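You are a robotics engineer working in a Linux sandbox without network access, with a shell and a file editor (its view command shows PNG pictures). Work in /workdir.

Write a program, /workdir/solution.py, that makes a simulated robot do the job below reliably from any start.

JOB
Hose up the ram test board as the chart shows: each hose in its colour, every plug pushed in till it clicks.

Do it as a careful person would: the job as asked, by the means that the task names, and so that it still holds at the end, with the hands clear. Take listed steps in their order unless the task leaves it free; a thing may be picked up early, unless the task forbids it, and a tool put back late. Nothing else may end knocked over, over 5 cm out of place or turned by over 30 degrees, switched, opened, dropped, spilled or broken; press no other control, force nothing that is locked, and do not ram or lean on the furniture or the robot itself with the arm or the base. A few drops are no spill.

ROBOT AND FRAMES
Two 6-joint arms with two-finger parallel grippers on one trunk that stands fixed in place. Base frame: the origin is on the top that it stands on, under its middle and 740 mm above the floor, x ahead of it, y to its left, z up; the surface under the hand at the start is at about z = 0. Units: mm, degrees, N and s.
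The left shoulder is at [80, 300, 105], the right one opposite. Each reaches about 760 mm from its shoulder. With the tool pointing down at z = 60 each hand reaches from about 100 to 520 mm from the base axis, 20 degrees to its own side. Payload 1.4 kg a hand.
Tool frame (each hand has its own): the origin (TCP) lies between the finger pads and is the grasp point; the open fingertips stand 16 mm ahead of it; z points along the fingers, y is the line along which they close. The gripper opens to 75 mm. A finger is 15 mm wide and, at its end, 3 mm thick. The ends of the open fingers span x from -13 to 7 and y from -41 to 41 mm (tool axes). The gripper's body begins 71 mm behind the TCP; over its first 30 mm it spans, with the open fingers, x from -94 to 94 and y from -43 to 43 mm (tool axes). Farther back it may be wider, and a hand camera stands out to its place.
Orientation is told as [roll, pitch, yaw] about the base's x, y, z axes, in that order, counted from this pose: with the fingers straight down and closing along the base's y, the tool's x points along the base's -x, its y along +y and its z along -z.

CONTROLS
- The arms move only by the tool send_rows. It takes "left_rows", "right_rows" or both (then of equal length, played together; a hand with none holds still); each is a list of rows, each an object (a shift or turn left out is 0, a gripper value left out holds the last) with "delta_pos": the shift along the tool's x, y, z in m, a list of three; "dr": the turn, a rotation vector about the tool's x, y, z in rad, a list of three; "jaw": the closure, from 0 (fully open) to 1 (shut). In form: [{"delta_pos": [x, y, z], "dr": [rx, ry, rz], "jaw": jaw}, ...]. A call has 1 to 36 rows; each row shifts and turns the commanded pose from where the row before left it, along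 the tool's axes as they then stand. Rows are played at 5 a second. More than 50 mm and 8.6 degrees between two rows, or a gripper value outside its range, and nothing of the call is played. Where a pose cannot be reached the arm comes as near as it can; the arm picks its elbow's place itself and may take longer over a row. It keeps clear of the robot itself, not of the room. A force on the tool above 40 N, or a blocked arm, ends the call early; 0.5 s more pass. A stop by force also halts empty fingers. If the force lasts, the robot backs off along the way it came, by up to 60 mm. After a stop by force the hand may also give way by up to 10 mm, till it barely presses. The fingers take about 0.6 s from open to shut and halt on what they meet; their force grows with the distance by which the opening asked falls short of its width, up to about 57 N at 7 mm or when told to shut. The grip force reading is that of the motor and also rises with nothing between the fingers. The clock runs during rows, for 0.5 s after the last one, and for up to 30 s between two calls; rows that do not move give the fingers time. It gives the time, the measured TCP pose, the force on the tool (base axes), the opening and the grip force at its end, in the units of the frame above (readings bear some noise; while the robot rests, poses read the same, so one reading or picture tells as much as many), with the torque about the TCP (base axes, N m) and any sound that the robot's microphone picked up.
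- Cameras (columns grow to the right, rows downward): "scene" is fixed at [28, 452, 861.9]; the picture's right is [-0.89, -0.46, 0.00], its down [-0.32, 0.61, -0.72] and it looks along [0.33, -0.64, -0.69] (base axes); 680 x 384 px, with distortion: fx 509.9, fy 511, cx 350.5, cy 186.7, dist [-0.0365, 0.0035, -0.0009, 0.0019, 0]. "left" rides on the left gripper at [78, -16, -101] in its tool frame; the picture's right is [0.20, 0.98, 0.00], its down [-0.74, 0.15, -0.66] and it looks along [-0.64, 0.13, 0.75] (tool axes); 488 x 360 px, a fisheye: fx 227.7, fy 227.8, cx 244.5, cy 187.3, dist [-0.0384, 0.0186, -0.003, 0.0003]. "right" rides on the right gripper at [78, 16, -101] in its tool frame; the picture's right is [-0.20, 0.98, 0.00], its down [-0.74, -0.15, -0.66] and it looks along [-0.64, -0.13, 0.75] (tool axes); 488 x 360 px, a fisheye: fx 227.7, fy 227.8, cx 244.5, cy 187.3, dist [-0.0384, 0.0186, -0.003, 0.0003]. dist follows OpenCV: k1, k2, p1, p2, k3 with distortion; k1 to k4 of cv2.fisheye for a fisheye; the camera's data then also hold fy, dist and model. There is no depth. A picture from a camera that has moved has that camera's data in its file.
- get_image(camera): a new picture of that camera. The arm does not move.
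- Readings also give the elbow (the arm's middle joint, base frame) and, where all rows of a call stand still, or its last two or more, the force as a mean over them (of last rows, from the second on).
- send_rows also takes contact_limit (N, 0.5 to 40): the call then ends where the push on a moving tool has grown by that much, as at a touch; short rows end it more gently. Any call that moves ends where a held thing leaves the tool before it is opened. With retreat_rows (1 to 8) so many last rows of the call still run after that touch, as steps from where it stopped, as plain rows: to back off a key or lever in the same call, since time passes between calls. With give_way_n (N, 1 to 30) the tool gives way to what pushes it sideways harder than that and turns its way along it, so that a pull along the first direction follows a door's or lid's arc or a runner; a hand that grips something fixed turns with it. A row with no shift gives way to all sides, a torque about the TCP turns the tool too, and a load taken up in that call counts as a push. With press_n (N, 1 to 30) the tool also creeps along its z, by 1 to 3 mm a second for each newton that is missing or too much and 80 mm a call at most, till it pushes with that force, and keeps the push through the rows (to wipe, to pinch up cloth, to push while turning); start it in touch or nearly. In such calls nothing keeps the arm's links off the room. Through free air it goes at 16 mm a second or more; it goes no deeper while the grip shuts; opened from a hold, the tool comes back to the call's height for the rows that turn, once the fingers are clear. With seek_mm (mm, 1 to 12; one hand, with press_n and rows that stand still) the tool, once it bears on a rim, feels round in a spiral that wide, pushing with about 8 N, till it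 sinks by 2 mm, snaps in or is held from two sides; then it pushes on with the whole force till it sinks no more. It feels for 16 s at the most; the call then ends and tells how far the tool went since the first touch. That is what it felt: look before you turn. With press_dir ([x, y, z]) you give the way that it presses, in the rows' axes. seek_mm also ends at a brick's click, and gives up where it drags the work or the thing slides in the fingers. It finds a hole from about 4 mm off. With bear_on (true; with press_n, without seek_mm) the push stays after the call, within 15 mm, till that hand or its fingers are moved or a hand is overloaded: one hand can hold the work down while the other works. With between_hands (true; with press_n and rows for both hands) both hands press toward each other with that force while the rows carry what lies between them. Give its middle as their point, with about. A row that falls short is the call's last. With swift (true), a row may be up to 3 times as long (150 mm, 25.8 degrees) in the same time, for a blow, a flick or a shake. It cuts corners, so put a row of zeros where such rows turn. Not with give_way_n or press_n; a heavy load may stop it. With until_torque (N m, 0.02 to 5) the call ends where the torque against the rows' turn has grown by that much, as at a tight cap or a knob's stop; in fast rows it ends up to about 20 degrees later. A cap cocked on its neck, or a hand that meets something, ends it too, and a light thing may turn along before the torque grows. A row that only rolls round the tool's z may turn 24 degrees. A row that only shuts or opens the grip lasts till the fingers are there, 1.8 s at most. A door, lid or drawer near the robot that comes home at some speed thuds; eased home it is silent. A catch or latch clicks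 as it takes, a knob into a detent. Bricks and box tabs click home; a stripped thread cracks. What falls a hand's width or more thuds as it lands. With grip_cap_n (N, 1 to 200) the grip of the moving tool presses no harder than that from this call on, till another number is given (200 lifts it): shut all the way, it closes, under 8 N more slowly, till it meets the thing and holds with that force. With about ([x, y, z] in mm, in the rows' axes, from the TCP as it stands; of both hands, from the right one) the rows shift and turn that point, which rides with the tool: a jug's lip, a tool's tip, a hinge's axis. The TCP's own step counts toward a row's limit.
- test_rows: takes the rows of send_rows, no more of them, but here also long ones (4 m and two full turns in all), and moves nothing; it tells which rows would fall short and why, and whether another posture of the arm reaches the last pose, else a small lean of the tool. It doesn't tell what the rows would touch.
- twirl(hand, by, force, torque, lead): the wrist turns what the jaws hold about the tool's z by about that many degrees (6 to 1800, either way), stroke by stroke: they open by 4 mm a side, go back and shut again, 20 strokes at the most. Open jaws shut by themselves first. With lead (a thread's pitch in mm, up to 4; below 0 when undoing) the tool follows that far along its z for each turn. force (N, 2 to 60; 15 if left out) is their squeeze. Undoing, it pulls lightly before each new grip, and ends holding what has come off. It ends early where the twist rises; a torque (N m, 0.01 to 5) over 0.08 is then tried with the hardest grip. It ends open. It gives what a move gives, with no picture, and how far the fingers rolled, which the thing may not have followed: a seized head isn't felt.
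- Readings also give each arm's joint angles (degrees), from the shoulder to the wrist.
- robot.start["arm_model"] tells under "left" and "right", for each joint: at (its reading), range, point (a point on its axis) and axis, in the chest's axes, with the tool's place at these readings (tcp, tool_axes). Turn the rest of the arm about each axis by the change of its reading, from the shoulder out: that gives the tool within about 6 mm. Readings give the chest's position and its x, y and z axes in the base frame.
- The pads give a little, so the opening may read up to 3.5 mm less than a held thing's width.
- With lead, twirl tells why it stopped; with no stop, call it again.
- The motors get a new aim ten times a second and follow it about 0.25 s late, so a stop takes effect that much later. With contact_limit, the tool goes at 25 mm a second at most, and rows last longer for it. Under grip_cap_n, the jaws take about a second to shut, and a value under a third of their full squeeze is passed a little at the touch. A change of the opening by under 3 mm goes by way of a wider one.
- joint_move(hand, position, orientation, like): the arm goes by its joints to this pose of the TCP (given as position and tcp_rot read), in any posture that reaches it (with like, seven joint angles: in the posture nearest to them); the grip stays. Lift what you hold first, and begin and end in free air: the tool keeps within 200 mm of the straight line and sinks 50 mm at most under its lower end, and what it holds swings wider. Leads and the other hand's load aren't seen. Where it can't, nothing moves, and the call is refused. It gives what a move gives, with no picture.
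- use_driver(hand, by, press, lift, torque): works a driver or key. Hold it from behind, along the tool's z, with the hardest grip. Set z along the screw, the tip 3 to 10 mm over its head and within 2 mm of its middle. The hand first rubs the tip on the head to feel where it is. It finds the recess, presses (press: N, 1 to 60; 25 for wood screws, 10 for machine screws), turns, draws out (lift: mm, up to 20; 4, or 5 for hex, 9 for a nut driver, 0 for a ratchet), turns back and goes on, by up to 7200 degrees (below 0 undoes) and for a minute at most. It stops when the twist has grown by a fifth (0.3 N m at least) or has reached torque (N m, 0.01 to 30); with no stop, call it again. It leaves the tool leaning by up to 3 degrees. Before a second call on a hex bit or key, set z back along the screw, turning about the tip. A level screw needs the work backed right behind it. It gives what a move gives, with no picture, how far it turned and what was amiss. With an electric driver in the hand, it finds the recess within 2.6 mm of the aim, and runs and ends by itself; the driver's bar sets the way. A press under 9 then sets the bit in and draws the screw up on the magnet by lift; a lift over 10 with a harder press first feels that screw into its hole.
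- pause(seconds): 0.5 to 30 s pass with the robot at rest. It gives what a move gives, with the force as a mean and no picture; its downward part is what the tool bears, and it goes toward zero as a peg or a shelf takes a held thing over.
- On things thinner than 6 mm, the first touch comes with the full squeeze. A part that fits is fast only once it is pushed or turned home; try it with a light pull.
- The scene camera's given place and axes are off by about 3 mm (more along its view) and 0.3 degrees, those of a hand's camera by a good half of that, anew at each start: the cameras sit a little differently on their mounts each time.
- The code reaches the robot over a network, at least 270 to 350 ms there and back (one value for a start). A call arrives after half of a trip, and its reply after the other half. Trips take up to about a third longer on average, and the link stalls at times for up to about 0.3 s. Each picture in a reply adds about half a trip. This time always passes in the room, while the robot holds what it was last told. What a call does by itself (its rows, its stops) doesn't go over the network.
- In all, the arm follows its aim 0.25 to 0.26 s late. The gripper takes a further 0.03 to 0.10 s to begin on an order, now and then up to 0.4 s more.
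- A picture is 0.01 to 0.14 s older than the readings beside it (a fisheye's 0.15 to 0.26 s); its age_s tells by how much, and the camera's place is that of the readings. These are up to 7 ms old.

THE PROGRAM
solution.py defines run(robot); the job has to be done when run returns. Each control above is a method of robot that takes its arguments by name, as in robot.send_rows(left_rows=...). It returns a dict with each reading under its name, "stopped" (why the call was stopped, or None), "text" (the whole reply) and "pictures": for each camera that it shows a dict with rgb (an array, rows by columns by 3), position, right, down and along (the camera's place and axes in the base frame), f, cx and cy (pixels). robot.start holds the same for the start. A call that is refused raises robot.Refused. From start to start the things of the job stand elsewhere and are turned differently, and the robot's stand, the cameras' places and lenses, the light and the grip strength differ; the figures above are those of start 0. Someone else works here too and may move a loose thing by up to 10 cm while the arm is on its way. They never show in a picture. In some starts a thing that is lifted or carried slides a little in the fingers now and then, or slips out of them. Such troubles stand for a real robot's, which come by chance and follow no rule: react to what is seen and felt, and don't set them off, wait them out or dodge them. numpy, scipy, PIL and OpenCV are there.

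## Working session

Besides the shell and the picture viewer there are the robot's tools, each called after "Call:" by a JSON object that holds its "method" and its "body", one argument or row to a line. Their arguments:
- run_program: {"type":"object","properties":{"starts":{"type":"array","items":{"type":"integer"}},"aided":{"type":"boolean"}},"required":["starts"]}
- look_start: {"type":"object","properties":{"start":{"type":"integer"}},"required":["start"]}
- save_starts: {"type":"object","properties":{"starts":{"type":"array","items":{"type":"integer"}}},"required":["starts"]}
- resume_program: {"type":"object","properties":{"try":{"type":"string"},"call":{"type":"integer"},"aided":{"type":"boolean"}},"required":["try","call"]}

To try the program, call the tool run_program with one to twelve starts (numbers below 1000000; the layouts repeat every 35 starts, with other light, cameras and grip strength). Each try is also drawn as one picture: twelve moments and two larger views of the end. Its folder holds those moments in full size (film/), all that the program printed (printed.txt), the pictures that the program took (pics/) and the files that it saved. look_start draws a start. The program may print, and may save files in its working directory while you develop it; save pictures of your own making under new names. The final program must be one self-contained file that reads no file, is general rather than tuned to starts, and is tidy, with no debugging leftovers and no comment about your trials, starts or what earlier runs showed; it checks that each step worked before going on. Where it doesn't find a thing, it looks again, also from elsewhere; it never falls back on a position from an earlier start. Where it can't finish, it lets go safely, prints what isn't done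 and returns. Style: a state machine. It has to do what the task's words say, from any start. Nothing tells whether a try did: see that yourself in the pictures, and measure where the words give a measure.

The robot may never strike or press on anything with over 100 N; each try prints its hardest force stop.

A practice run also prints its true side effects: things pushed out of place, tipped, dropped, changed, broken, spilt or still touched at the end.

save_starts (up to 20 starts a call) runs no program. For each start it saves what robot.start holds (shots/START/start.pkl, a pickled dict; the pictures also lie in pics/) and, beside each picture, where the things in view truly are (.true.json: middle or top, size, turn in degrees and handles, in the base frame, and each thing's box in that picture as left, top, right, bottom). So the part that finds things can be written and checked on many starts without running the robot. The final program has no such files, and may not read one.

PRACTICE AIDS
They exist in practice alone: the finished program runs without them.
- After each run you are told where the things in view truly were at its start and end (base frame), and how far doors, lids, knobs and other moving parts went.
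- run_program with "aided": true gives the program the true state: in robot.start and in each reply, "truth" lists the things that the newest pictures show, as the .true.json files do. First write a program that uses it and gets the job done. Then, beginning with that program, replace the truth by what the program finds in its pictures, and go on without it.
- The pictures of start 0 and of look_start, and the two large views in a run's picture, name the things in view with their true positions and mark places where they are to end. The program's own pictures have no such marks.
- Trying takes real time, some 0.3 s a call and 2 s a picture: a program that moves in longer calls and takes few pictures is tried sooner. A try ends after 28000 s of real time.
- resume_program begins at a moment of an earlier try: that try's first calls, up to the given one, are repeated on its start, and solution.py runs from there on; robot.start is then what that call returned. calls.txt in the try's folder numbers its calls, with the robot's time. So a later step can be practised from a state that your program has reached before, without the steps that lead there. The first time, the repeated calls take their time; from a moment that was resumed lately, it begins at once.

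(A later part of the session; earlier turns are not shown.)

```bash
cd /workdir && cat lib/60_plan.py && sed -n 1,300p lib/70_job.py
```

```text
# ---------------------------------------------------------------- which hose next, and which hand to which port

# The chart: each hose's colour and its two ports.
HOSES = [('black', 'OUT', 'P'), ('orange', 'NOSE1', 'B1'), ('blue', 'TAIL1', 'A1'), ('blue', 'TAIL2', 'A2'),
         ('orange', 'NOSE2', 'B2')]
HIGH_OVER_PORT = 95.0
PUSHES = [(14, 2.0), (18, 4.5)]  # the force, and by how many degrees the plug is rocked meanwhile
UNFIT = 99.0

# A plug's way in: the hand, the port, and a cost for each heading of the hand and each slant of its grip.
Seat = namedtuple('Seat', 'hand port costs')


def seat_steps(room, port, grips):
    """For each heading and grip the tool's poses high over a port, half way down, with the plug home, and drawn back."""
    home = pose(about(2, HEADINGS[:, None]), room.seated(port)[:3, 3]) @ inv(grips)
    return np.stack([shifted(home, HIGH_OVER_PORT * UP), shifted(home, 45 * UP), home, backed(home, HOVER)], 2)


def seat_costs(rig, hand, port, grips, limit=0.85):
    """For each heading and grip, a cost for how tight it is to plug in; the arm must also have room to press."""
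    steps = seat_steps(rig.room, port, grips)
    q = inverse(hand, steps)
    tight, within = np.full(q.shape[:2], 2.0), np.nonzero(slack(q).min(-1) > 3)
    home = q[within][:, 2]
    pressing = home + PUSHES[-1][0] * bending(hand, home, grips[within[1]])
    tight[within] = np.maximum(rig.crowding({hand: q[within]}, opening=13.5, alone=True).max(-1),
                               cramp(hand, pressing, arm_shape(hand, pressing, 13.0)) - 0.2)
    costs = 10 * tight ** 2 + np.maximum(25 - slack(q).min(-1), 0) / 30 + 5 * rig.room.squash(hand, steps[:, :, 2])
    return np.where(tight < limit, costs, UNFIT)


def leading_costs(room, port, far_port, anchored):
    """For each heading at a port, a cost for how badly the hose leads from the hand toward its other port."""
    plugs, far = pose(about(2, HEADINGS), room.survey.port(port) + 45 * UP), room.seated(far_port)
    astray = wrap(HEADINGS - heading(far[:3, 3] - plugs[0, :3, 3]))
    return ((astray / 130) ** 2 + anchored * 10 * tension(plugs, far) ** 2)[:, None]


def make_plan(rig, hoses, colours):
    """The best order for the hoses that begins with one of these colours, and the two seats for its first hose."""
    room, links = rig.room, rig.room.links

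    @cache
    def beside(hand, port, other):
        room.links = links + [other[1:]] if other else links
        costs = seat_costs(rig, hand, port, grip_at(SLANTS)) + SLANT_COSTS
        room.links = links
        return costs

    @cache
    def best_seats(hose, earlier):
        def seat(hand, port, far_port, anchored):
            costs = np.max([beside(hand, port, other) for other in earlier or [None]], 0)
            return Seat(hand, port, costs + leading_costs(room, port, far_port, anchored))

        options = [(seat(first, a, b, False), seat(second, b, a, True))
                   for (a, b), first, second in product(permutations(hose[1:]), SIDE, SIDE)]
        same_hand = 8 + 1.5 * len(links + list(earlier))  # the second plug then has to be put down and taken anew
        over_arch = 2.0 * ('NOSE1' in hose and any('TAIL1' in other for other in (*links, *earlier)))
        totals = [a.costs.min() + b.costs.min() + same_hand * (a.hand == b.hand) + over_arch for a, b in options]
        return min(totals), options[np.argmin(totals)]

    order = min((order for order in permutations(hoses) if order[0][0] in colours),
                key=lambda order: sum(0.99 ** i * best_seats(hose, frozenset(order[:i]))[0] for i, hose in enumerate(order)))
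    return list(order), best_seats(order[0], frozenset())[1]


# ---------------------------------------------------------------- the job

# Tries at a port: how far ahead to set the plug's tip, its pitch, how wide to feel round and for how many rows.
TRIES = [(1, 0, 9, 36), (5, -5, 9, 36), (-4, 4, 9, 36), (1, 0, 14, 72), (8, -7, 12, 72), (-7, 7, 12, 72)]
DIRECTIONS = sphere(300)
PATIENCE, TIME_ALLOWED = 50, 3600

# How a hose was seen to hang: its far plug's pose in the held plug's frame, and a cost for taking it at each heading.
Hung = namedtuple('Hung', 'plug costs')


def sharpness(cameras, points):
    """For level things at these points, how many pixels of each camera go to a millimetre at the least."""
    d = cameras[..., None, :3, 3] - points
    return 228 * d[..., 2] / dot(d, d)


class Job:
    """A state machine: each state is a method that returns the next one, or raises a Setback."""

    def __init__(self, robot):
        self.rig = Rig(robot)
        self.arms, self.survey, self.room = self.rig.arms, self.rig.survey, self.rig.room
        self.uncalibrated, self.hoses = list(SIDE), list(HOSES)
        self.checked = self.caught = False
        self.seats = self.missing = None
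        self.cells = self.unseen = self.chosen = self.hung = None
        self.leads, self.retakes, self.setbacks = [], 0, 0

    def run(self):
        state, patience = self.decide, PATIENCE
        while patience and state and self.rig.state['t'] < TIME_ALLOWED:
            try:
                state = state()
            except (Setback, self.rig.robot.Refused) as trouble:
                print(f'{state.__name__}: {trouble}')
                state, patience, self.setbacks = self.decide, patience - 1, self.setbacks + 1
                if self.setbacks % 6 == 0:  # new grips may help where new tries do not
                    for arm in self.arms.values():
                        arm.sure = False
        self.finish()

    @property
    def colour(self):
        return self.hoses[0][0]

    def holders(self):
        return [hand for hand, arm in self.arms.items() if arm.grip is not None]

    def decide(self):
        """Chooses the next state from where the two plugs of the hose in work are."""
        held, anchor = self.holders(), self.room.anchor
        self.rig.dangling = held[0] if len(held) == 1 and not anchor else None
        self.rig.drift = self.hung = self.room.reached_for = None
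        if self.cells is None:
            return self.find_board
        if self.uncalibrated:
            return self.calibrate
        if not held and ('pop' in self.rig.sounds or not self.hoses and not self.checked):
            return self.check
        if not self.hoses:
            return None
        if anchor and held and self.holds_well(held[0]):
            return self.plug_second if self.reaches(held[0]) else self.lay_down
        if anchor:
            return self.retake if self.retakes and not held else self.unplug
        if not self.seats:
            return self.plan
        if not held:
            return self.search
        if len(held) == 1:
            return self.lift_clear if self.caught else self.hand_over
        return self.plug_first if all(map(self.holds_well, held)) else self.let_go

    # ------------------------------------------------ getting to know the board and the arms

    def find_board(self):
        rig = self.rig
        for hand in SIDE:
            rig.rest(hand)
        for hand, y in (('left', -30), ('right', -200), ('left', -120), ('right', -60), ('right', -290), ('left', 90)):
            rig.rest(OTHER[hand])
            area = level_grid([340, y, PORT_HEIGHT], 120, 140, 20).reshape(-1, 3)
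            tools, cameras = rig.viewpoints(hand, [340, y, PORT_HEIGHT], 260, 400)
            cover = rig.shows(hand, cameras, area) * np.clip(5 * sharpness(cameras, area) - 1.4, 0, 1)
            if rig.view(hand, tools, -20 * cover.mean(1), reach=300).ports:
                self.room.board_found()
                x, y = self.survey.board()[:2, 3]
                self.cells = self.room.resting(level_grid([(x + 230) / 2, y, 0], (x + 370) / 2, 420, 28).reshape(-1, 3))
                self.unseen = self.likely()
                self.uncalibrated = [hand, OTHER[hand]]
                return self.decide
        raise Setback('the board is not in sight')

    def calibrate(self):
        """Looks at the ports from many postures, to learn where an arm truly is."""
        rig, hand, seen, counted = self.rig, self.uncalibrated[0], [], 0
        rig.rest(OTHER[hand])
        while counted < 8 and len(seen) < 14:
            ports = apply(self.survey.board(), PORT_POINTS)
            tools, cameras = rig.viewpoints(hand, ports, 170, 330)
            shown = (rig.shows(hand, cameras, ports) & (sharpness(cameras, ports) > 0.5)).sum(1)
            novelty = np.min([norm(inverse(hand, tools) - q) for q in seen] + [np.full(len(tools), 100)], 0)
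            picture = rig.view(hand, tools, -np.minimum(shown, 8) - novelty / 15, 60 if counted < 2 else 16, shake=0.7)
            seen.append(picture.q)
            counted += picture.ports > 0
            self.arms[hand].doubt = [25, 15, 8, 4, 0][min(counted, 4)]
        if counted < 4:
            raise Setback(f'the {hand} camera does not find the ports')
        self.uncalibrated.remove(hand)
        return self.decide

    def plan(self):
        """Settles which hose is next and how it goes in; a colour that was not found waits for its next turn."""
        colours = {self.colour} if self.holders() else {hose[0] for hose in self.hoses}
        self.hoses, self.seats = make_plan(self.rig, self.hoses, colours - {self.missing} or colours)
        return self.decide

    def seat(self, hand):
        """The seat that this hand's plug is meant for."""
        return self.seats[bool(self.room.anchor) or hand != self.seats[0].hand]

    def reaches(self, hand):
        return self.seat(hand).hand == hand

    def suiting(self, hand):
        """For each slant of grip, by how much it is worse than the best."""
        costs = self.seat(hand).costs.min(0) if self.reaches(hand) else SLANT_COSTS
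        return costs - costs.min()

    def seatings(self, hand):
        """For each heading, the steps by which this hand would bring its plug home, and their cost."""
        port, grips = self.seat(hand).port, self.arms[hand].grip[None]
        far_port, = {seat.port for seat in self.seats} - {port}
        costs = seat_costs(self.rig, hand, port, grips, 1.0)
        costs += leading_costs(self.room, port, far_port, port == self.seats[1].port)
        return seat_steps(self.room, port, grips)[:, 0], costs[:, 0]

    def holds_well(self, hand):
        """Whether a hand's grip suits its port; with each setback, less is asked of it."""
        arm, bearable = self.arms[hand], self.seat(hand).costs.min() + 4 + self.setbacks
        return arm.sure and 48 < slant_of(arm.grip) < 70 and (not self.reaches(hand) or self.seatings(hand)[1].min() < bearable)

    # ------------------------------------------------ finding and picking up a plug

    def likely(self):
        """How likely a loose plug that can be taken is in each cell of the table."""
        x, y, _ = apply(inv(self.survey.board()), self.cells).T
        clear = reduce(np.minimum, [norm((self.cells - FOOT[hand])[:, :2]) - 70 for hand in SIDE],
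                       self.room.to_chart(self.cells) - 20) > 0
        return clear * np.where(np.abs(y) > 150, 1, 0.25) * np.interp(self.cells[:, 0], [0, 100, 380, 600], [0.3, 1, 1, 0.3])

    def look_around(self):
        """Takes the picture that shows most of what is unseen, and notes the plugs in it."""
        rig, options = self.rig, []
        for hand in SIDE:
            tools, cameras = rig.viewpoints(hand, self.cells[self.unseen > 0.3 * self.unseen.max()], 220, 380)
            cover = rig.shows(hand, cameras, self.cells) & (sharpness(cameras, self.cells) > 0.52)
            cost = 4 * self.arms[hand].resting - cover @ self.unseen / 4
            options.append((rig.choose({hand: tools}, cost, limit=0.5, extra=8.0)[1], hand, tools, cost))
        _, hand, tools, cost = min(options, key=lambda option: option[0])
        rig.rest(OTHER[hand])
        picture = rig.view(hand, tools, cost)
        seen = (sharpness(picture.T, self.cells) > 0.48) & ~hidden(picture, self.cells, self.room)
        self.unseen *= np.where(seen, 0.1, 0.93)
        self.note(picture)

    def note(self, picture):
        """Adds the plugs that a picture shows to the leads."""
        middle = self.cells.mean(0)
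        points = self.room.resting(level_grid(middle, *(self.cells.max(0) - middle)[:2] + 30, 2.5).reshape(-1, 3))
        points = points[sharpness(picture.T, points) > 0.35]
        points = points[(self.room.to_chart(points) > 20) & (self.room.hard(points + 10 * UP) > 9)]
        on_table = self.room.hard(points * [1, 1, 0] + 17.5 * UP) > 12
        searches = [(colour, on_table, 0.55, 0) for colour in sorted({hose[0] for hose in self.hoses})]
        if self.setbacks:  # the hose may have fallen on the board, many of whose parts look like a black plug
            searches.append((self.colour, ~on_table, 0.76 if self.colour == 'black' else 0.58, 3))
        for colour, area, least, cost in searches:
            for score, plug in find_plugs([picture], colour, points[area], toward(np.arange(0, 360, 15)), 6, level=True):
                if score > least and not hidden(picture, along(plug, np.array([[10], [30], [55]])), self.room).any():
                    self.leads.append((colour, plug, cost + 12 * max(0.85 - score, 0) + 6 * clutter(picture, plug)))

    def forget(self, place, radius):
        """Drops the leads of the colour in work that lie near a place."""
        self.leads = [lead for lead in self.leads if lead[0] != self.colour or norm(along(lead[1], BITE) - place) > radius]

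    def belongs(self, plug):
        """Whether a plug can be the free one of the hose in work."""
        sleeve = along(plug, SLEEVE_MIDDLE)
        if any(norm(sleeve - along(self.room.seated(port), SLEEVE_MIDDLE)) < 20 for link in self.room.links for port in link):
            return False
        return not self.rig.dangling or self.room.hard(sleeve) > 12 and norm(sleeve - self.held()[:3, 3]) > 75

    def grasp(self, hand, plug):
        """The best approach to a lying plug, and its cost. Where there is no room, the hose behind the plug will do."""
        grips = [(slant, 0, min(cost, 14)) for slant, cost in zip(SLANTS, self.suiting(hand))]
        grips += [(slant, behind, cost + abs(abs(slant) - 90) / 20)
                  for slant in np.r_[54:125:8, -120:-55:8] for behind, cost in ((0, 12), (45, 18), (75, 21))]
        headings, slants, behind, cost = (a.flatten() for a in np.broadcast_arrays(HEADINGS[:, None], *np.transpose(grips)))
        steps = approaches(backed(plug, -behind[:, None]), headings, slants, *((9.5, 18.0) if plug[2, 2] < 0.35 else (7.0, 0.0)))
        cost += 8 * np.abs(steps[:, 2, 2, 1]) + 20 * np.maximum(steps[:, 2, 2, 2] + 0.3, 0)
        sunk = max((self.room.resting(along(plug, BITE)) - along(plug, BITE))[2], 0)
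        raised = shifted(steps, np.outer([0, 0, 3], UP) + sunk * UP)
        best, cost = self.rig.choose({hand: raised}, cost, limit=0.8, opening=30.0, alone=True)
        return None if best is None else shifted(steps[best], -2 * (behind[best] > 0) * UP), cost

    def search(self):
        """Looks over the table till a plug of the wanted colour shows that a hand can take."""
        options = [(cost + self.grasp(hand, plug)[1], hand, plug) for colour, plug, cost in self.leads
                   if colour == self.colour for hand in SIDE]
        cost, *self.chosen = min(options, key=lambda option: option[0], default=[np.inf])
        left_to_see = self.unseen.sum() / self.likely().sum()
        if cost < np.interp(left_to_see, [0.1, 0.15, 0.6], [99, 9, 4.5]):
            return self.pick
        if left_to_see < 0.1:
            self.leads, self.unseen, self.missing, self.seats = [], self.likely(), self.colour, None
            raise Setback(f'no {self.colour} plug is to be seen within reach')
        self.look_around()
        return self.search

    def inspect(self, hand, guess, radius):
        """The pose of a plug within that radius of the guess, from the first two views that agree on it, and those views."""
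        rig, pictures, centre = self.rig, [], along(guess, SLEEVE_MIDDLE)
        mine, other = self.arms[hand].shape(), self.arms[OTHER[hand]].shape()
        balls = np.vstack([other.centres, mine.centres[-2:]]), np.r_[other.radii, mine.radii[-2:]]
        good, fair, weight = (0.7, 0.58, 12) if self.colour == 'black' else (0.6, 0.5, 5)
        steps = np.arange(-radius, radius + 1, 2.6 + radius / 100)
        points = centre + np.stack(np.meshgrid(steps, steps, steps[np.abs(steps) < 90]), -1).reshape(-1, 3)
        points = points[(points[:, 2] > 0) & (norm(points - centre) < radius)]
        wanted = np.vstack([along(guess, np.array([[-15], [85]] * 5)), centre + 0.55 * radius * sphere(14)])
        hose, found = along(guess, np.array([[110], [140]])), []
        for _ in range(4):
            tools, cameras = rig.viewpoints(hand, centre, 160, 185 + 0.6 * radius, 8000)
            eyes = cameras[:, :3, 3]
            d = unit(eyes - centre)
            backdrop = centre - d * (centre[2] / np.maximum(d[:, 2:], 0.2))
            cost = 12 * np.maximum(np.abs(d @ guess[:3, 2]) - 0.5, 0) + 12 * np.maximum(0.45 - d[:, 2], 0)
            cost += weight * np.clip(1 - self.room.leeway(backdrop, eyes, balls) / (10 + 0.5 * radius), 0, 1)
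            cost += 8 * (self.room.leeway(centre + 0 * eyes, eyes, balls, 12) < 1)
            cost += 1.2 * (~rig.shows(hand, cameras, wanted)).sum(1)
            cost += 2.0 * (guess[2, 2] > 0.35) * (~rig.shows(hand, cameras, hose, fingers=True)).sum(1)
            cost += sum(25 * np.maximum(d @ unit(p.T[:3, 3] - centre) - 0.72, 0) for p in pictures) / max(len(pictures), 1)
            picture = rig.view(hand, tools, cost, shake=0.7)
            for pair in ([p, picture] for p in pictures if unit(p.T[:3, 3] - centre) @ unit(picture.T[:3, 3] - centre) < 0.94):
                found += [(score - norm(along(plug, SLEEVE_MIDDLE) - centre) / radius / 5, score, plug, pair) for score, plug
                          in find_plugs(pair, self.colour, points, DIRECTIONS[DIRECTIONS @ guess[:3, 2] > 0.65], 3)
                          if score > fair and self.belongs(plug)]
            pictures.append(picture)
            _, score, *best = max(found, key=lambda item: item[0], default=(0, 0))
            if score > good:
                break
        if not found:
            raise Setback(f'the {self.colour} plug is not where it was expected')
        return best

    def levelled(self, pictures, plug, slope):
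        """The pose of a plug, given that it lies flat if it is about at the level of its ground and within that slope."""
        sleeve = along(plug, SLEEVE_MIDDLE)
        if abs(plug[2, 2]) > slope or norm(self.room.resting(sleeve) - sleeve) > 7:
            return plug
        return refine(pictures, self.colour, plug_pose(self.room.resting(sleeve), unit(plug[:3, 2] * [1, 1, 0])), level=True)

    def take(self, hand, plug, pictures, steps, opening):
        """Goes over a plug, makes sure that it is still there, and shuts the fingers on it."""
        rig, arm = self.rig, self.arms[hand]
        rig.travel({hand: inverse(hand, steps[0])}, shake=0.7, opening=45.0)
        near, sleeve = rig.look(hand), along(plug, SLEEVE_MIDDLE)
        exact = refine([*pictures, near, near], self.colour, plug)
        if exact[:3, 2] @ plug[:3, 2] < 0.97:  # one more view cannot overturn the axis
            exact = plug_pose(along(exact, SLEEVE_MIDDLE), plug[:3, 2])
        exact = self.levelled([near], exact, 0.2)
        by_hose = norm(steps[-1, :3, 3] - sleeve) > 30
        if score_of([near], self.colour, exact) < 0.5:
            if not by_hose:
                raise Setback(f'the {self.colour} plug has moved')
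            exact = plug
        R = turn(np.degrees(np.cross(plug[:3, 2], exact[:3, 2])))
        hover, close, there = pose(R, along(exact, BITE) - R @ along(plug, BITE)) @ steps
        bias = arm.settle(close, opening=opening)
        arm.move(shifted(there, bias), pace=0.15, shake=0.3)
        grip = squeezed(inv(arm.tool()) @ exact)
        thinnest, thickest = (HOSE_GRIP, PLUG_GRIP) if by_hose else (PLUG_GRIP, MORE_THAN_PLUG)
        if not thinnest < arm.jaws(0) < thickest:
            arm.jaws(opening)
            arm.move(close, hover, pace=0.5)
            raise Setback('the fingers did not shut on the plug alone')
        arm.grip, arm.sure = grip, not by_hose

    def pick(self):
        rig, (hand, guess) = self.rig, self.chosen
        self.forget(along(guess, BITE), 18)
        self.unseen = np.maximum(self.unseen, self.likely() * (norm(self.cells - guess[:3, 3]) < 100))
        rig.rest(OTHER[hand])
        plug, pictures = self.inspect(hand, guess, 45)
        plug = self.levelled(pictures, plug, 0.35)
        steps, _ = self.grasp(hand, plug)
        if steps is None:
            raise Setback('the plug cannot be reached')
```

```bash
cd /workdir && sed -n 300,610p lib/70_job.py; cat lib/90_main.py
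```

```text
            raise Setback('the plug cannot be reached')
        self.take(hand, plug, pictures, steps, 27.0)
        self.forget(along(plug, HOSE_LENGTH + PLUG_LENGTH), 80)
        self.unseen = np.maximum(self.unseen, self.likely() * (norm(self.cells - along(plug, 150)) < 260))
        self.arms[hand].move(*steps[1::-1], pace=0.4)
        self.hoist(hand, along(plug, 130))
        return self.decide

    def high_poses(self, hand, count, level=0.0):
        """Random tool poses in which a hose would hang from this hand down to near that level, and its plug's poses.

        Once it is known how the hose hangs, they keep the hand's tilt, and some are its present pose."""
        now = forward(hand, self.arms[hand].goal())
        tools = pose(facing(spread(-150, 150, count), spread(-20, 85, count), spread(-100, 100, count)),
                     spread([50, -560, 200], [480, 420, 400], count) + level * UP)
        if self.rig.drift is not None:
            tools[:, :3, :3] = about(2, spread(-120, 120, count)) @ now[:3, :3]
            tools[:count // 500] = now
        tools = tools[slack(inverse(hand, tools)) > 7]
        plugs = tools @ self.arms[hand].grip
        return tools[plugs[:, 2, 0] < 0.05], plugs[plugs[:, 2, 0] < 0.05]

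    def hoist(self, hand, place):
        """Lifts a hose over the place where it lies, so that its far end is dragged along its own line."""
        rig = self.rig
        tools, plugs = self.high_poses(hand, 60000, place[2])
        cost = norm(hanging(plugs)[0] - place - 30 * UP) / 30 + 2 * rig.detour(hand, tools)
        rig.dangling = hand
        best, _ = rig.choose({hand: tools}, cost)
        rig.dangling = None
        if best is not None:
            rig.travel({hand: inverse(hand, tools[best])})

    # ------------------------------------------------ getting both plugs into the hands

    def held(self):
        """The pose of the plug that the hose hangs from."""
        return self.arms[self.rig.dangling].plug()

    def twist_cost(self, holder, plugs, headings):
        if not (self.holds_well(holder) and all(map(self.reaches, SIDE))):
            return 0.0
        seats = self.seat(holder), self.seat(OTHER[holder])
        near, far = (self.survey.port(seat.port) for seat in seats)
        finals = [HEADINGS[seat.costs.min(1).argmin()] for seat in seats]
        return (twist(plugs, headings, finals, heading(far - near)) / 130) ** 2

    def meeting(self, holder, grip, tilt, count=40000):
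        """Joint angles for the holder and for the other hand, which is at the hanging plug with this grip."""
        rig, other = self.rig, OTHER[holder]
        tools, plugs = self.high_poses(holder, 2 * count)
        tips = hanging(plugs, rig.drift)[0]
        high = np.flatnonzero((tips[:, 2] > 40) & (tips[:, 2] < 170))
        if not len(high):
            raise Setback('the hose does not hang as it should')
        ways = np.linspace(hanging(self.arms[holder].plug())[0], tips, 8)[2:] * [1, 1, 0] + 120 * UP
        snags = np.maximum(140 - self.room.soft(tips), 0) + np.maximum(110 - self.room.soft(ways).min(0), 0)
        some, turns = RANDOM.choice(high, count), RANDOM.choice(len(HEADINGS), count)
        tools, plugs, tips = tools[some], plugs[some], tips[some]
        if self.hung:
            others, cost = holding(plugs @ self.hung.plug, HEADINGS[turns], grip), self.hung.costs[turns]
        else:
            tilts = spread([-tilt, -tilt, 0], [tilt, tilt, 0], count)
            others = holding(pose(Rot.from_rotvec(tilts, degrees=True).as_matrix(), tips), HEADINGS[turns], grip)
            cost = norm(tilts) / 15 + 0.8 * np.cos(np.radians(HEADINGS[turns] - heading(leaning(plugs))))
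        detour = rig.detour(holder, tools)
        cost = (cost + self.twist_cost(holder, plugs, heading(others[:, :3, 2])) + detour + 2 * (detour > 0.01)
                + 3 * (self.room.hard(tips * [1, 1, 0] + 60 * UP) < 55) + snags[some] / 30
                + np.maximum(22 - slack(inverse(other, others)), 0) / 4 + ((norm(tips - FOOT[other]) - 300) / 120) ** 2
                + np.maximum(15 - slack(inverse(holder, tools)), 0) / 4 + np.maximum(140 - tools[:, 0, 3], 0) / 30
                + self.setbacks * spread(0, 0.3, count))
        best, _ = rig.choose({holder: np.stack([tools, tools], 1), other: np.stack([backed(others, HOVER), others], 1)},
                             cost, limit=0.8, extra=12.0, opening=45.0, reaching=True)
        if best is None:
            raise Setback('there is no place where the hands can meet')
        return {holder: inverse(holder, tools[best]), other: inverse(other, others[best])}

    def approach(self, hand, plug, costs, opening):
        """The best approach to a plug that hangs or stands, given a cost for each heading and slant, and its cost."""
        steps = approaches(plug, HEADINGS[:, None], SLANTS, 7.0).reshape(-1, 3, 4, 4)
        costs = (costs + self.suiting(hand)).ravel() + self.rig.detour(hand, steps[:, 0]) / 2
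        if self.rig.dangling:
            costs += self.twist_cost(self.rig.dangling, self.held(), heading(steps[:, 2, :3, 2]))
        best, cost = self.rig.choose({hand: steps}, costs, limit=0.85, opening=opening, reaching=True)
        return None if best is None else steps[best], cost

    def hand_over(self):
        """One hand lets the hose hang, and the other one takes its far plug. If that hangs badly, it is shown anew."""
        rig, holder, known = self.rig, self.rig.dangling, self.hung
        taker = OTHER[holder]
        slant = self.suiting(taker).argmin()
        goal = self.meeting(holder, grip_at(SLANTS[slant]), 0)[holder]
        if np.abs(goal - self.arms[holder].goal()).max() > 0.1:
            rig.rest(taker)
            rig.travel({holder: goal})
            rig.pause(7)
        held = self.held()
        usual = hanging(held)[0]
        self.caught = bool(self.room.links)
        plug, pictures = self.inspect(taker, *((held @ known.plug, 50) if known else (pose(np.eye(3), usual), 150)))
        self.caught = False
        hose = trace(pictures, self.colour, plug)
        costs = bulge(taker, plug, np.vstack([hose, np.linspace(hose[-1], along(held, 90), 10)]))
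        rig.drift = (plug[:3, 3] - usual) @ about(2, heading(leaning(held)))
        self.hung = Hung(inv(held) @ plug, costs[:, slant])
        steps, cost = self.approach(taker, plug, costs, 45.0)
        if cost > 7 and not known:
            return self.hand_over
        if cost > 14:
            raise Setback('the hanging plug cannot be reached')
        self.take(taker, plug, pictures, steps, 40.0)
        return self.decide

    def lift_clear(self):
        """Lifts the hose high over the board, as a far plug that is not found may have caught in a hose that is in."""
        holder, self.caught = self.rig.dangling, False
        self.rig.rest(OTHER[holder])
        self.hoist(holder, self.survey.board()[:3, 3] + 240 * UP)
        return self.decide

    def let_go(self):
        """A hand whose grip does not suit its port lets its plug hang from the other hand."""
        hand = min(SIDE, key=self.holds_well)
        arm = self.arms[hand]
        self.rig.travel(self.meeting(OTHER[hand], arm.grip, 45))
        self.seats, self.setbacks = None, self.setbacks + 1
        arm.jaws(45)
        arm.move(backed(arm.tool(), HOVER), pace=0.5)
        return self.decide

    # ------------------------------------------------ plugging in

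    def clicks(self, arm, plug, radius, rows):
        """One try at the port under the tip of this plug's pose; tells whether the plug clicked home."""
        aim = shifted(plug, arm.settle(shifted(plug, 7 * UP) @ inv(arm.grip)))
        before = len(self.rig.sounds)
        try:
            arm.feel(aim, radius, rows)
            aim = shifted(aim, (arm.plug() - plug)[:3, 3] * [1, 1, 0])
            for force, tilt in PUSHES:
                if 'snap' not in self.rig.sounds[before:]:
                    arm.push(aim, force, tilt)
        except Setback:
            if 'snap' not in self.rig.sounds[before:] and (arm.grip is None or not arm.sure):
                raise
        return 'snap' in self.rig.sounds[before:]

    def push_in(self, hand, home):
        """Brings the plug down into its port till it clicks, lets go and draws the hand back."""
        arm, port = self.arms[hand], self.seat(hand).port
        arm.move(shifted(home, 30 * UP), pace=0.6, shake=0.5)
        self.rig.look(hand)
        plug = pose(about(2, heading(home[:3, 2])), self.survey.port(port))
        for ahead, pitch, radius, rows in TRIES:
            if self.clicks(arm, plug @ pose(about(1, pitch), [ahead, 0, 0]), radius, rows):
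                break
            arm.move(shifted(arm.tool(), (PIN_LENGTH + 10) * UP), pace=0.3)
        else:
            arm.sure, arm.barred = False, np.vstack([arm.barred, inverse(hand, home)])
            arm.move(shifted(home, HIGH_OVER_PORT * UP), pace=0.6)
            raise Setback(f'the plug does not go into {port}')
        if self.room.anchor:
            self.room.links.append(self.hoses.pop(0)[1:])
            self.seats, self.missing, self.checked, self.retakes, self.setbacks = None, None, False, 0, 0
        self.room.anchor = None if self.room.anchor else port
        arm.jaws(26)
        arm.move(backed(arm.tool(), HOVER), pace=0.5)

    def stations(self, hand, grip, steps, costs, count=40000):
        """The best of these steps at a port, and joint angles at which the other hand holds the hose off this one."""
        waiter, tip = self.arms[OTHER[hand]], (steps[0, 2] @ grip)[:3, 3]
        waits = pose(facing(spread(-150, 150, count), spread(0, 85, count), spread(-90, 90, count)),
                     tip + spread([-220, -220, 80], [220, 220, 340], count))
        waits = waits[slack(inverse(waiter.hand, waits)) > 8]
        plugs, turns = waits @ waiter.grip, RANDOM.choice(np.flatnonzero(costs < costs.min() + 1.5), len(waits))
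        cost = (costs[turns] + 10 * tension(steps[turns, ::2] @ grip, plugs[:, None]).max(1) ** 2 - plugs[:, 2, 2]
                - dot(unit(plugs[:, :3, 3] - tip), toward(HEADINGS[turns])) + self.rig.detour(waiter.hand, waits))
        best, _ = self.rig.choose({hand: steps[turns, :3], waiter.hand: np.stack([waits] * 3, 1)}, cost, limit=1.0)
        if best is None:
            raise Setback('there is no place for both hands over the board')
        return steps[turns[best]], inverse(waiter.hand, waits[best])

    def plug_first(self):
        """Both hands carry the hose over the board, and one of them plugs in."""
        hand = self.seats[0].hand
        (high, _, home, _), wait = self.stations(hand, self.arms[hand].grip, *self.seatings(hand))
        self.rig.travel({hand: inverse(hand, high), OTHER[hand]: wait})
        self.push_in(hand, home)
        return self.decide

    def plug_second(self):
        hand, = self.holders()
        self.rig.rest(OTHER[hand])
        steps, costs = self.seatings(hand)
        best, cost = self.rig.choose({hand: steps[:, :3]}, costs + self.setbacks * spread(0, 0.3, len(costs)), limit=1.5)
        if cost > UNFIT:
            raise Setback('there is no way to the port')
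        high, _, home, _ = steps[best]
        self.rig.travel({hand: inverse(hand, high)})
        self.push_in(hand, home)
        return self.decide

    # ------------------------------------------------ when one plug is in, and the other one cannot follow at once

    def lay_down(self, count=3000):
        """Stands the free plug on the table, where the hand that reaches its port can take it."""
        rig, (hand,), spots = self.rig, self.holders(), []
        arm, anchor = self.arms[hand], self.room.seated(self.room.anchor)
        rig.rest(OTHER[hand])
        for bearing, (span, lean) in product(np.arange(0, 360, 12), ((165, 20), (215, 35))):
            plug = pose(about(2, bearing) @ about(1, lean), anchor[:3, 3] * [1, 1, 0] - span * toward(bearing) + 3 * UP)
            hose = spanned(plug, anchor)
            if self.room.hard(plug[:3, 3] + 40 * UP) > 35 and self.room.soft(hose[:9]).min() > 0:
                tilts = Rot.from_rotvec(spread([-25, -30, 0], [25, 30, 0], count), degrees=True)
                tools = holding(plug @ pose(tilts.as_matrix(), np.zeros(3)), spread(-180, 180, count), arm.grip)
                best, cost = rig.choose({hand: np.stack([shifted(tools, 70 * UP), shifted(tools, 4 * UP)], 1)},
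                                        np.degrees(tilts.magnitude()) / 12, limit=0.85)
                if best is not None:
                    steps = approaches(plug, HEADINGS, SLANTS[2], 7.0)
                    cost += rig.choose({OTHER[hand]: steps}, bulge(OTHER[hand], plug, hose)[:, 2], alone=True)[1]
                    spots.append((cost, tools[best], plug))
        cost, tool, plug = min(spots, key=lambda spot: spot[0], default=(np.inf, None, None))
        if cost == np.inf:
            raise Setback('there is no place to put the plug down')
        rig.travel({hand: inverse(hand, shifted(tool, 70 * UP))})
        arm.move(tool, pace=0.4)
        self.chosen, self.retakes = (OTHER[hand], plug), 3
        arm.jaws(40)
        arm.move(backed(tool, HOVER), pace=0.4)
        return self.decide

    def take_standing(self, hand, guess, radius):
        """Takes a plug that stands on the table or in a port; returns the pose that has it drawn up along its axis."""
        plug, pictures = self.inspect(hand, guess, radius)
        steps, _ = self.approach(hand, plug, bulge(hand, plug, trace(pictures, self.colour, plug)), 32.0)
        if steps is None:
            raise Setback('the plug cannot be reached')
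        self.take(hand, plug, pictures, steps, 32.0)
        return shifted(steps[-1], HIGH_OVER_PORT * plug[:3, 2])

    def retake(self):
        hand, guess = self.chosen
        self.retakes -= 1
        self.rig.rest(OTHER[hand])
        self.arms[hand].move(self.take_standing(hand, guess, 70), pace=0.4)
        return self.decide

    def unplug(self):
        """Draws the plug that is in out again, so that the hose can be begun anew."""
        rig, room, grips = self.rig, self.room, grip_at(SLANTS[2:3])
        port = room.reached_for = room.anchor
        self.hoses, self.seats = make_plan(rig, self.hoses, {self.colour})
        costs = {hand: seat_costs(rig, hand, port, grips)[:, 0] for hand in SIDE if hand not in self.holders()}
        hand = min(costs, key=lambda hand: costs[hand].min())
        rig.rest(hand if self.holders() else OTHER[hand])
        if self.holders():
            rig.travel({OTHER[hand]: self.stations(hand, grips[0], seat_steps(room, port, grips)[:, 0], costs[hand])[1]})
        high = self.take_standing(hand, pose(np.eye(3), room.seated(port)[:3, 3]), 20)
        room.anchor, self.retakes, before = None, 0, rig.sounds
        self.arms[hand].move(high, pace=0.2)
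        rig.sounds = before
        if self.holders() == [hand]:
            self.hoist(hand, high[:3, 3])
        return self.decide

    # ------------------------------------------------ the end

    def check(self):
        """Looks at the board from several sides; a hose that has left one of its ports bare is to be done again."""
        rig, room, bare = self.rig, self.room, set()
        ports, seen, eyes = apply(self.survey.board(), PORT_POINTS), np.zeros(len(PORTS)), []
        for hand in sorted([*SIDE] * 2, key=lambda hand: (self.arms[hand].resting, hand)):
            rig.rest(OTHER[hand])
            tools, cameras = rig.viewpoints(hand, ports, 200, 340)
            cost = sum(np.maximum(2 - norm(cameras[:, :3, 3] - eye) / 75, 0) for eye in eyes)
            cost -= (rig.shows(hand, cameras, ports) & (sharpness(cameras, ports) > 0.55)) @ (~room.free / (1 + seen))
            picture = rig.view(hand, tools, cost)
            shown = (sharpness(picture.T, ports) > 0.5) & ~hidden(picture, ports + 40 * UP, room)
            bare |= {name for name, port, good in zip(PORTS, ports, shown) if good and is_bare(picture, port)}
            seen, eyes = seen + shown, eyes + [picture.T[:3, 3]]
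        rig.sounds, self.checked = '', True
        undone = [hose for hose in HOSES if hose[1:] in room.links and bare & set(hose[1:])]
        if room.anchor in bare:
            room.anchor = None
        if undone and not room.anchor:
            room.links.remove(undone[0][1:])
            room.anchor = min(set(undone[0][1:]) - bare, default=None)
            self.hoses, self.seats, self.unseen = undone[:1] + self.hoses, None, self.likely()
            raise Setback(f'the {self.colour} hose has come out')
        return self.decide

    def finish(self):
        """Lowers and lets go of whatever is still held, takes both hands away from the work and tells what is left."""
        rig = self.rig
        for hand in self.holders():
            arm = self.arms[hand]
            lower = shifted(arm.tool(), -np.outer(np.arange(0, 300, 10), UP))
            clear = rig.crowding({hand: inverse(hand, lower)}, alone=True) < 0.8
            with suppress(Setback, rig.robot.Refused):
                arm.move(lower[max(np.argmin(np.r_[clear, False]) - 1, 0)], pace=0.5)
            with suppress(Setback, rig.robot.Refused):
                arm.jaws(45)
        rig.dangling = None
        for hand in [*SIDE] * 3:
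            with suppress(Setback, rig.robot.Refused):
                rig.rest(hand)
        for colour, *ports in self.hoses:
            print(f'Not done: the {colour} hose from {ports[0]} to {ports[1]}')


def run(robot):
    Job(robot).run()
```

```bash
cd /workdir && cat lib/20_survey.py lib/35_plugs.py
```

```text
# ---------------------------------------------------------------- the board, and the arms' true poses

PORTS = {'NOSE1': (55, 107, 41), 'TAIL1': (55, 27, 41), 'TAIL2': (55, -27, 41), 'NOSE2': (55, -107, 41), 'OUT': (-55, 145, 43),
         'P': (-55, 55, 43), 'A1': (-55, 13, 43), 'B1': (-55, -29, 43), 'A2': (-55, -71, 43), 'B2': (-55, -113, 43)}
PORT_POINTS = np.array(list(PORTS.values()), float)
PORT_HEIGHT = PORT_POINTS[:, 2].mean()


def ring_kernel(inner, outer, step):
    n = int(14 / step)
    r = np.hypot(*np.mgrid[-n:n + 1, -n:n + 1]) * step
    k = np.clip((r - inner) / step + 0.5, 0, 1) * np.clip((outer - r) / step + 0.5, 0, 1)
    return (k / k.sum()).astype(np.float32)


def find_rings(picture, T, grid):
    """Centres of the brass rings of free ports on a level grid, as seen from the camera pose T."""
    step = norm(grid[0, 1] - grid[0, 0])
    im = picture.sample(grid, T=T)
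    yellow = ((im[..., 0] + im[..., 1]) / 2 - im[..., 2]) / (cv2.blur(im.mean(2), (int(25 / step),) * 2) + 25)

    def mean(image, inner, outer):
        return cv2.filter2D(image, -1, ring_kernel(inner, outer, step))

    ring, hole = mean(yellow, 4.2, 7.8), mean(yellow, -1, 3)
    score = ring - 0.25 * hole - 0.75 * mean(yellow, 10, 13)
    clutter = np.sqrt(np.maximum(mean(yellow ** 2, 10.5, 13) - mean(yellow, 10.5, 13) ** 2, 0))
    peaks = (score == cv2.dilate(score, np.ones((11, 11)))) & (score - clutter > 0.04) & (ring - hole > 0.01)
    i, j = np.array(np.nonzero(peaks[1:-1, 1:-1])) + 1
    centres = grid[i, j]
    for before, after, axis in ((score[i - 1, j], score[i + 1, j], grid[1, 0] - grid[0, 0]),
                                (score[i, j - 1], score[i, j + 1], grid[0, 1] - grid[0, 0])):
        centres = centres + np.outer((before - after) / np.minimum(before - 2 * score[i, j] + after, -1e-9) / 2, axis)
    return centres


def is_bare(picture, port):
    """Whether the port at this place shows brass all round a dark hole."""
    centres = level_grid(port, 3, 3, 0.75).reshape(-1, 1, 3)
    ring, hole = (picture.sample(centres + radius * toward(np.arange(0, 360, 30))) for radius in (5.8, 1.0))
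    yellow = ((ring[..., 0] + ring[..., 1]) / 2 - ring[..., 2]) / (ring.mean(-1) + 25)
    return ((yellow.min(1) > 0.165) & (np.sort(ring[..., 1], 1)[:, 1] > 1.08 * (hole[..., 1].mean(1) + 10))).any()


def match_rings(rings, ports, reach):
    """For each port the ring that it is in the best near-rigid fit (or -1), and the fit's score."""
    seen, model = rings[:, 0] + 1j * rings[:, 1], ports[:, 0] + 1j * ports[:, 1]
    pairs = np.argwhere(np.abs(seen[:, None] - model) < reach)
    best, match = 0.0, np.full(len(ports), -1)
    for n, (i, j) in enumerate(pairs):
        for k, l in pairs[:n]:
            scale = (seen[i] - seen[k]) / (model[j] - model[l]) if j != l else 0
            if abs(scale - 1) < 0.2:
                d = np.abs(((model - model[j]) * scale + seen[i])[:, None] - seen)
                score = np.exp(-(d.min(1) / 7) ** 2).sum() - 0.3 * abs(seen[i] - model[j]) / reach
                if score > best:
                    best, match = score, np.where(d.min(1) < 9, d.argmin(1), -1)
    return match, best


class Survey:
    """Kalman estimate of the board's place, the joints' sag, and each arm's joint offsets, camera mount and foot."""

    BOARD, SAG = slice(0, 3), slice(3, 7)
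    JOINTS = {'left': slice(7, 13), 'right': slice(22, 28)}
    MOUNT = {'left': slice(13, 19), 'right': slice(28, 34)}
    SHIFT = {'left': slice(19, 22), 'right': slice(34, 37)}
    WOBBLE = np.array([0.14] * 3 + [0.5] * 3)
    HOME = np.array([0.0, 25.0, 76.0, 80.0, 90.0, 0.0])

    def __init__(self, mounts):
        self.mounts = mounts
        arm = np.r_[0, 0.2, -0.7, np.zeros(9), 3, 0, 2.7]
        doubt = np.r_[0.5, 0.4, 0.5, 3.0, 2.0, 3.0, [0.15] * 3, [1.3] * 3, [1.5] * 3]
        self.x = np.r_[300, -120, 0, 0.06, 0.13, 0.2, 0.9, arm, arm]
        self.P = np.diag(np.r_[200, 200, 2, 0.02, 0.04, 0.1, 0.25, doubt, doubt] ** 2)

    def board(self, x=None):
        bx, by, yaw = (self.x if x is None else x)[self.BOARD]
        return pose(about(2, yaw), [bx, by, 0])

    def port(self, name):
        return apply(self.board(), PORTS[name])

    def error(self, hand, q, x=None):
        """By how much the true joint angles exceed their readings q."""
        x = self.x if x is None else x
        return x[self.JOINTS[hand]] + (x[self.SAG] * gravity_torques(hand, q)) @ np.eye(6)[1:5]

    def mount(self, hand, x=None):
        return nudged(self.mounts[hand], (self.x if x is None else x)[self.MOUNT[hand]])

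    def foot(self, hand, x):
        """An arm is mounted so that its joints' offsets turn the tool at its home pose, but hardly shift it."""
        read, true = forward(hand, self.HOME + np.outer([0, 1], x[self.JOINTS[hand]]))[:, :3, 3]
        return DRAWN_FOOT[hand] + read - true + x[self.SHIFT[hand]]

    def camera(self, hand, q, x):
        return shifted(forward(hand, q + self.error(hand, q, x)), self.foot(hand, x) - FOOT[hand]) @ self.mount(hand, x)

    def learn(self, hand, q, picture, free, reach):
        """Finds the free ports in a hand's picture, learns from them and sets the picture's true pose."""
        picture.T = self.camera(hand, q, self.x)
        ports = apply(self.board(), PORT_POINTS[free])
        grid = apply(self.board(), level_grid(UP * PORT_HEIGHT, 70 + reach, 160 + reach, 1.0))
        rings = find_rings(picture, picture.T, grid)
        match, score = match_rings(rings, ports, reach)
        if score < (5.2 if reach > 100 else 3.5 if reach > 20 else 1.5):
            return 0
        x = np.r_[self.x, np.zeros(6)]
        P = np.diag(np.r_[np.zeros(len(self.x)), self.WOBBLE ** 2])
        P[:-6, :-6] = self.P
        prior, T = x.copy(), picture.T
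        if reach > 100:
            x[:2] += (rings[match] - ports)[match >= 0, :2].mean(0)
        for final in (False, False, True):
            points, pixels = PORT_POINTS[free][match >= 0], picture.project(rings[match[match >= 0]], T).ravel()

            def predict(v):
                return picture.project(apply(self.board(v), points), nudged(self.camera(hand, q, v), v[-6:])).ravel()

            y, H = jacobian(predict, x, 0.01)
            noise = np.eye(len(y)) * (0.3 if final else 0.8) ** 2
            gain = P @ H.T @ np.linalg.inv(H @ P @ H.T + noise)
            x = prior + gain @ (pixels - y - H @ (prior - x))
            T = nudged(self.camera(hand, q, x), x[-6:])
            if not final:
                grid = apply(self.board(x), level_grid(UP * PORT_HEIGHT, 75, 165, 1.0))
                rings = find_rings(picture, T, grid)
                if len(rings) < 2:
                    return 0
                d = norm((apply(self.board(x), PORT_POINTS[free])[:, None] - rings)[..., :2])
                match = np.where(d.min(1) < 3, d.argmin(1), -1)
                if (match >= 0).sum() < 2:
                    return 0
        if np.sqrt(np.mean((predict(x) - pixels) ** 2)) > 1.0 or np.abs(x[-6:] / self.WOBBLE).max() > 4:
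            return 0
        self.x, self.P, picture.T = x[:-6], (P - gain @ H @ P)[:-6, :-6], T
        FOOT.update({side: self.foot(side, self.x) for side in SIDE})
        self.wobble = x[-6:]
        return len(points)



# ---------------------------------------------------------------- seeing plugs

WOOD = np.array([165.0, 130.0, 90.0])
SLEEVE_MIDDLE = 31.0


def wood_colour(rgb):
    """The middle colour of the bench top in a picture, if it shows enough of it."""
    pixels = rgb[::3, ::3].reshape(-1, 3).astype(float)
    r, g, b = pixels.T
    wood = pixels[(g > 60) & (r > 1.03 * g) & (r < 1.55 * g) & (b < 0.85 * g) & (b > 0.45 * g)]
    return np.median(wood, 0) if len(wood) > 0.08 * len(pixels) else None


def shares(rgb):
    """For each hose colour, and for bare metal, how much each pixel of a balanced picture belongs to it."""
    def behind(image):
        return cv2.morphologyEx(cv2.blur(image, (3, 3)), cv2.MORPH_CLOSE, cv2.getStructuringElement(cv2.MORPH_ELLIPSE, (35, 35)))

    r, g, b = rgb.astype(np.float32).transpose(2, 0, 1)
    top, warmth = np.maximum(np.maximum(r, g), b) + 1, (r - b) / (r + b + 20)
    ground = np.clip(behind(warmth), -0.2, 0.27)
    orange = np.clip(((r - g) / (r + g + 20) - 0.15) / 0.14, 0, 1)
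    blue = np.clip(((ground - warmth) / (ground + 0.5) - 0.31) / 0.31, 0, 1)
    dark = np.clip((np.log(np.minimum(behind(top), 170) / top) - 0.2) / 0.4, 0, 1)
    black = dark * np.clip((0.245 - warmth) / 0.09, 0, 1) * (1 - cv2.dilate(np.maximum(blue, orange), np.ones((3, 3))))
    metal = np.clip((0.26 - np.abs(warmth)) / 0.13, 0, 1) * np.clip((top - 65) / 35, 0, 1)
    return {'orange': orange, 'blue': blue, 'black': black, 'metal': metal, 'shade': -np.log(np.minimum(top, 190) + 10)}


def patch(lengths, widths, radius=0.0):
    """Points on a plug: behind its tip, to its side, and toward the eye, as far as they lie on a round of that radius."""
    return np.array([[s, u, np.sqrt(max(radius ** 2 - u ** 2, 0))] for s in lengths for u in widths])


# Pairs of patches, in the hose's colour and beside it: both sides of the sleeve, both of the hose, and the sleeve's end.
PATCHES = [patch(lengths, side * np.array(widths))
           for lengths, pair in (((26, 29, 32, 35), ((2.5, 4.2, 5.5), (7.5, 9.0))), ((45, 50, 55, 60, 65), ((0.5, 2.0), (4.0, 5.6))))
           for side in (1, -1) for widths in pair]
PATCHES += [patch((23.1, 24.8), (-4, -1.3, 1.3, 4), 6.5), patch((20.9, 19.2), (-4, -1.3, 1.3, 4), 7.0)]
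PATCH_POINTS = np.concatenate(PATCHES) - [SLEEVE_MIDDLE, 0, 0]
PATCH_MEANS = np.repeat(np.diag([1 / len(p) for p in PATCHES]), [len(p) for p in PATCHES], 0)
METAL_POINTS = np.concatenate([patch((3, 7), (0,), 2.2), patch((13, 16, 19), (-2.5, 2.5), 7.0)]) - [SLEEVE_MIDDLE, 0, 0]


def features(picture, colour, centres, axes):
    """For plugs with their sleeves at these centres: the contrast of each pair of patches, and the metal's showing."""
    side = unit(np.cross(axes, picture.T[:3, 3] - centres))
    frames = np.stack([axes, side, np.cross(side, axes)], 1)
    points = centres[:, None] + PATCH_POINTS @ frames
    own = picture.sample(points, picture.shares[colour]) @ PATCH_MEANS
    contrast = own[:, ::2] - own[:, 1::2]
    if colour == 'black':  # it may stand before dark things, so any step in shade counts
        shade = picture.sample(points, picture.shares['shade']) @ PATCH_MEANS
        step = shade[:, ::2] - shade[:, 1::2]
        contrast = 1.45 * step / (np.abs(step) + [0.45, 0.45, 0.25, 0.25, 0.45]) * own[:, [0, 2, 8]].mean(1, keepdims=True)
    metal = picture.sample(centres[:, None] + METAL_POINTS @ frames, picture.shares['metal']).mean(1)
    return np.column_stack([contrast, np.clip(metal / 0.5, 0.35 * np.clip(2 * axes[:, 2] - 0.4, 0, 1), 1)])


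def likeness(pictures, colour, centres, axes):
    """Near 1 for a plug that shows well in all the pictures, and about a half or less where there is none."""
    parts = np.concatenate([[features(p, colour, centres[i:i + 4000], axes[i:i + 4000]) for p in pictures]
                            for i in range(0, len(centres), 4000)], 1)
    parts = (parts + np.sqrt(parts * parts + 0.04)) / 2
    return np.exp((np.log(parts) @ [0.2, 0.2, 0.11, 0.11, 0.2, 0.18]).mean(0))


def plug_pose(centre, axis):
    side = unit(np.cross(UP + [1e-6, 0, 0], axis))
    return pose(np.column_stack([np.cross(side, axis), side, axis]), centre - SLEEVE_MIDDLE * axis)


def score_of(pictures, colour, plug):
    return likeness(pictures, colour, along(plug, SLEEVE_MIDDLE)[None], plug[None, :3, 2])[0]


def refine(pictures, colour, plug, level=False):
    """The best pose near this one, by a shrinking random search; a level plug keeps its height."""
    freedom = np.array([1, 1, 0 if level else 1])
    mean, root = np.r_[along(plug, SLEEVE_MIDDLE), plug[:3, 2]], np.diag(np.r_[3.0 * freedom, 0.15 * freedom])
    for _ in range(10):
        tries = mean + RANDOM.normal(size=(300, 6)) @ root.T
        tries[:, 3:] = unit(tries[:, 3:])
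        best = tries[np.argsort(-likeness(pictures, colour, tries[:, :3], tries[:, 3:]))[:40]]
        mean = best.mean(0)
        root = np.linalg.cholesky(np.cov(best.T) + 0.15 * root @ root.T + 1e-9 * np.eye(6))
    return plug_pose(mean[:3], unit(mean[3:]))


def find_plugs(pictures, colour, points, axes, count, level=False):
    """Scores and poses of plugs with their sleeve near one of the points and their hose along one of the axes."""
    def filled(offsets):
        return np.min([np.concatenate([p.sample(part[:, None] + offsets @ p.T[:3, :3].T, p.shares[colour]).mean(1)
                                       for part in np.array_split(points, len(points) // 30000 + 1)])
                       for p in pictures], 0) if len(points) else np.zeros(0)

    points = points[filled(np.zeros((1, 3))) > 0.4]
    ring = toward(np.arange(0, 360, 45))
    blob = filled(4 * ring) - 0.6 * filled(14 * ring)
    points = points[np.argsort(-blob)[:min(600, (blob > 0.25).sum())]]
    if not len(points):
        return []
    scores = likeness(pictures, colour, np.repeat(points, len(axes), 0), np.tile(axes, (len(points), 1)))
    scores, found = scores.reshape(len(points), -1), []
    while len(found) < count and scores.max() > 0.25:
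        i, j = np.unravel_index(scores.argmax(), scores.shape)
        plug = refine(pictures, colour, plug_pose(points[i], axes[j]), level)
        found.append((score_of(pictures, colour, plug), plug))
        scores[(norm(points - points[i]) < 8) | (norm(points - along(plug, SLEEVE_MIDDLE)) < 14)] = 0
    return sorted(found, key=lambda item: -item[0])


def trace(pictures, colour, plug):
    """Points along the first stretch of a plug's hose, by a beam search for a thin line in all the pictures."""
    paths, ways, scores = along(plug, PLUG_LENGTH)[None, None], plug[None, :3, 2], np.zeros(1)
    for _ in range(8):
        parents = np.resize(np.arange(len(paths)), 6000)
        new = unit(ways[parents] + RANDOM.normal(0, 0.17, (len(parents), 3)))
        points = paths[parents, -1:] + new[:, None] * np.array([[4.7], [9.3], [14.0]])
        scores = scores[parents] - 2 * norm(new - ways[parents]) ** 2
        for p in pictures:
            side, image = 6 * unit(np.cross(new, p.T[:3, 3] - points[:, 1]))[:, None], p.shares[colour]
            beside = np.maximum(p.sample(points + side, image), p.sample(points - side, image))
            scores += np.maximum(p.sample(points, image) - beside, 0).mean(1)
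        best = np.argsort(-scores)[:150]
        paths, ways, scores = np.concatenate([paths[parents], points], 1)[best], new[best], scores[best]
    return paths[:30].mean(0)


def clutter(picture, plug):
    """How much of the places for the fingers, on both sides of a lying plug, is taken by hoses."""
    places = apply(plug, [[4, side * y, s] for side in (1, -1) for y in (11, 14, 17) for s in (16, 21, 26, 31)])
    return sum(picture.sample(places[None], picture.shares[colour]).mean() for colour in ('orange', 'blue', 'black'))


def hidden(picture, points, room):
    """Whether each point lies outside the picture, or behind something."""
    eye, off = picture.T[:3, 3], picture.project(points) - picture.centre
    outside = (norm(off) > 0.485 * picture.rgb.shape[1]) | (off[..., 1] < 3 - picture.centre[1])
    centres, radii = (np.concatenate(parts) for parts in zip(*picture.arms))
    far = norm(centres - eye) > radii + 25
    return outside | (room.leeway(points, eye + 0 * points, (centres[far], radii[far]), 12) < 1)


# ---------------------------------------------------------------- holding plugs

BITE, HOVER = 29.0, 55.0
SLANTS = np.arange(55.0, 64.1, 3.0)  # at others, the hand's body meets the hose or its camera the table
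SLANT_COSTS = np.abs(SLANTS - 61) / 4
HEADINGS = np.arange(-180.0, 180.0, 5.0)


def grip_at(slant, depth=7.0):
    """A plug's pose in the tool's frame. When the plug stands upright, the fingers lean by slant from straight down."""
    R = np.swapaxes(facing(0, slant), -1, -2)
    return pose(R, np.array([-5, 0, depth]) - BITE * R[..., 2])


def squeezed(grip):
    """The pose that a plug between the open fingers takes when they shut, with its x pointing away from the hand."""
    R = facing(0, slant_of(grip)).T @ about(2, 180 * (slant_of(grip) < 0))
    return pose(R, along(grip, BITE) * [1, 0, 1] - BITE * R[:, 2])


def slant_of(grip):
    return np.degrees(np.arctan2(-grip[..., 0, 2], -grip[..., 2, 2]))


def holding(plugs, headings, grip):
    """Tool poses that hold plugs with this grip, turned about the plugs' axes."""
    return plugs @ pose(about(2, headings), np.zeros(3)) @ inv(grip)


def approaches(plug, headings, slants, depth, upright=0.0):
    """Tool poses on the way to a plug: hovering, close to it, and round it. Upright eases the slant farther off."""
    ease = np.clip(90 * np.sign(slants) - slants, -upright, upright)
    return np.stack([backed(holding(plug, headings, grip_at(slants + ease, depth)), HOVER),
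                     holding(plug, headings, grip_at(slants + ease / 4, depth) @ pose(np.eye(3), np.multiply.outer(
                         np.sign(slants), [20, 0, 0]))),
                     holding(plug, headings, grip_at(slants, depth))], -3)


def bulge(hand, plug, hose):
    """For each heading and slant, a cost for how near a hand that takes this plug comes to the points of its hose."""
    points, balls = apply(inv(holding(plug, HEADINGS[:, None], grip_at(SLANTS))), hose), hand_balls(hand, 40.0)
    return (np.maximum(11 - ball_distance(points, balls[:, :3], balls[:, 3]).min(-1), 0) / 5) ** 2


def twist(plugs, far_headings, finals, span):
    """By how much a hose ends up twisted that hangs from these plugs and is taken by its far plug at these headings.

    Finals are the headings that the near and the far plug end with, and span that of the way between their ports."""
    start = heading(leaning(plugs))
    across = (toward(start + 90)[..., None, :] @ plugs[..., :3, :3])[..., 0, :]
    return wrap(finals[0] + heading(across) - start - 90) + wrap(finals[1] - far_headings) - 2 * wrap(span - start)
```

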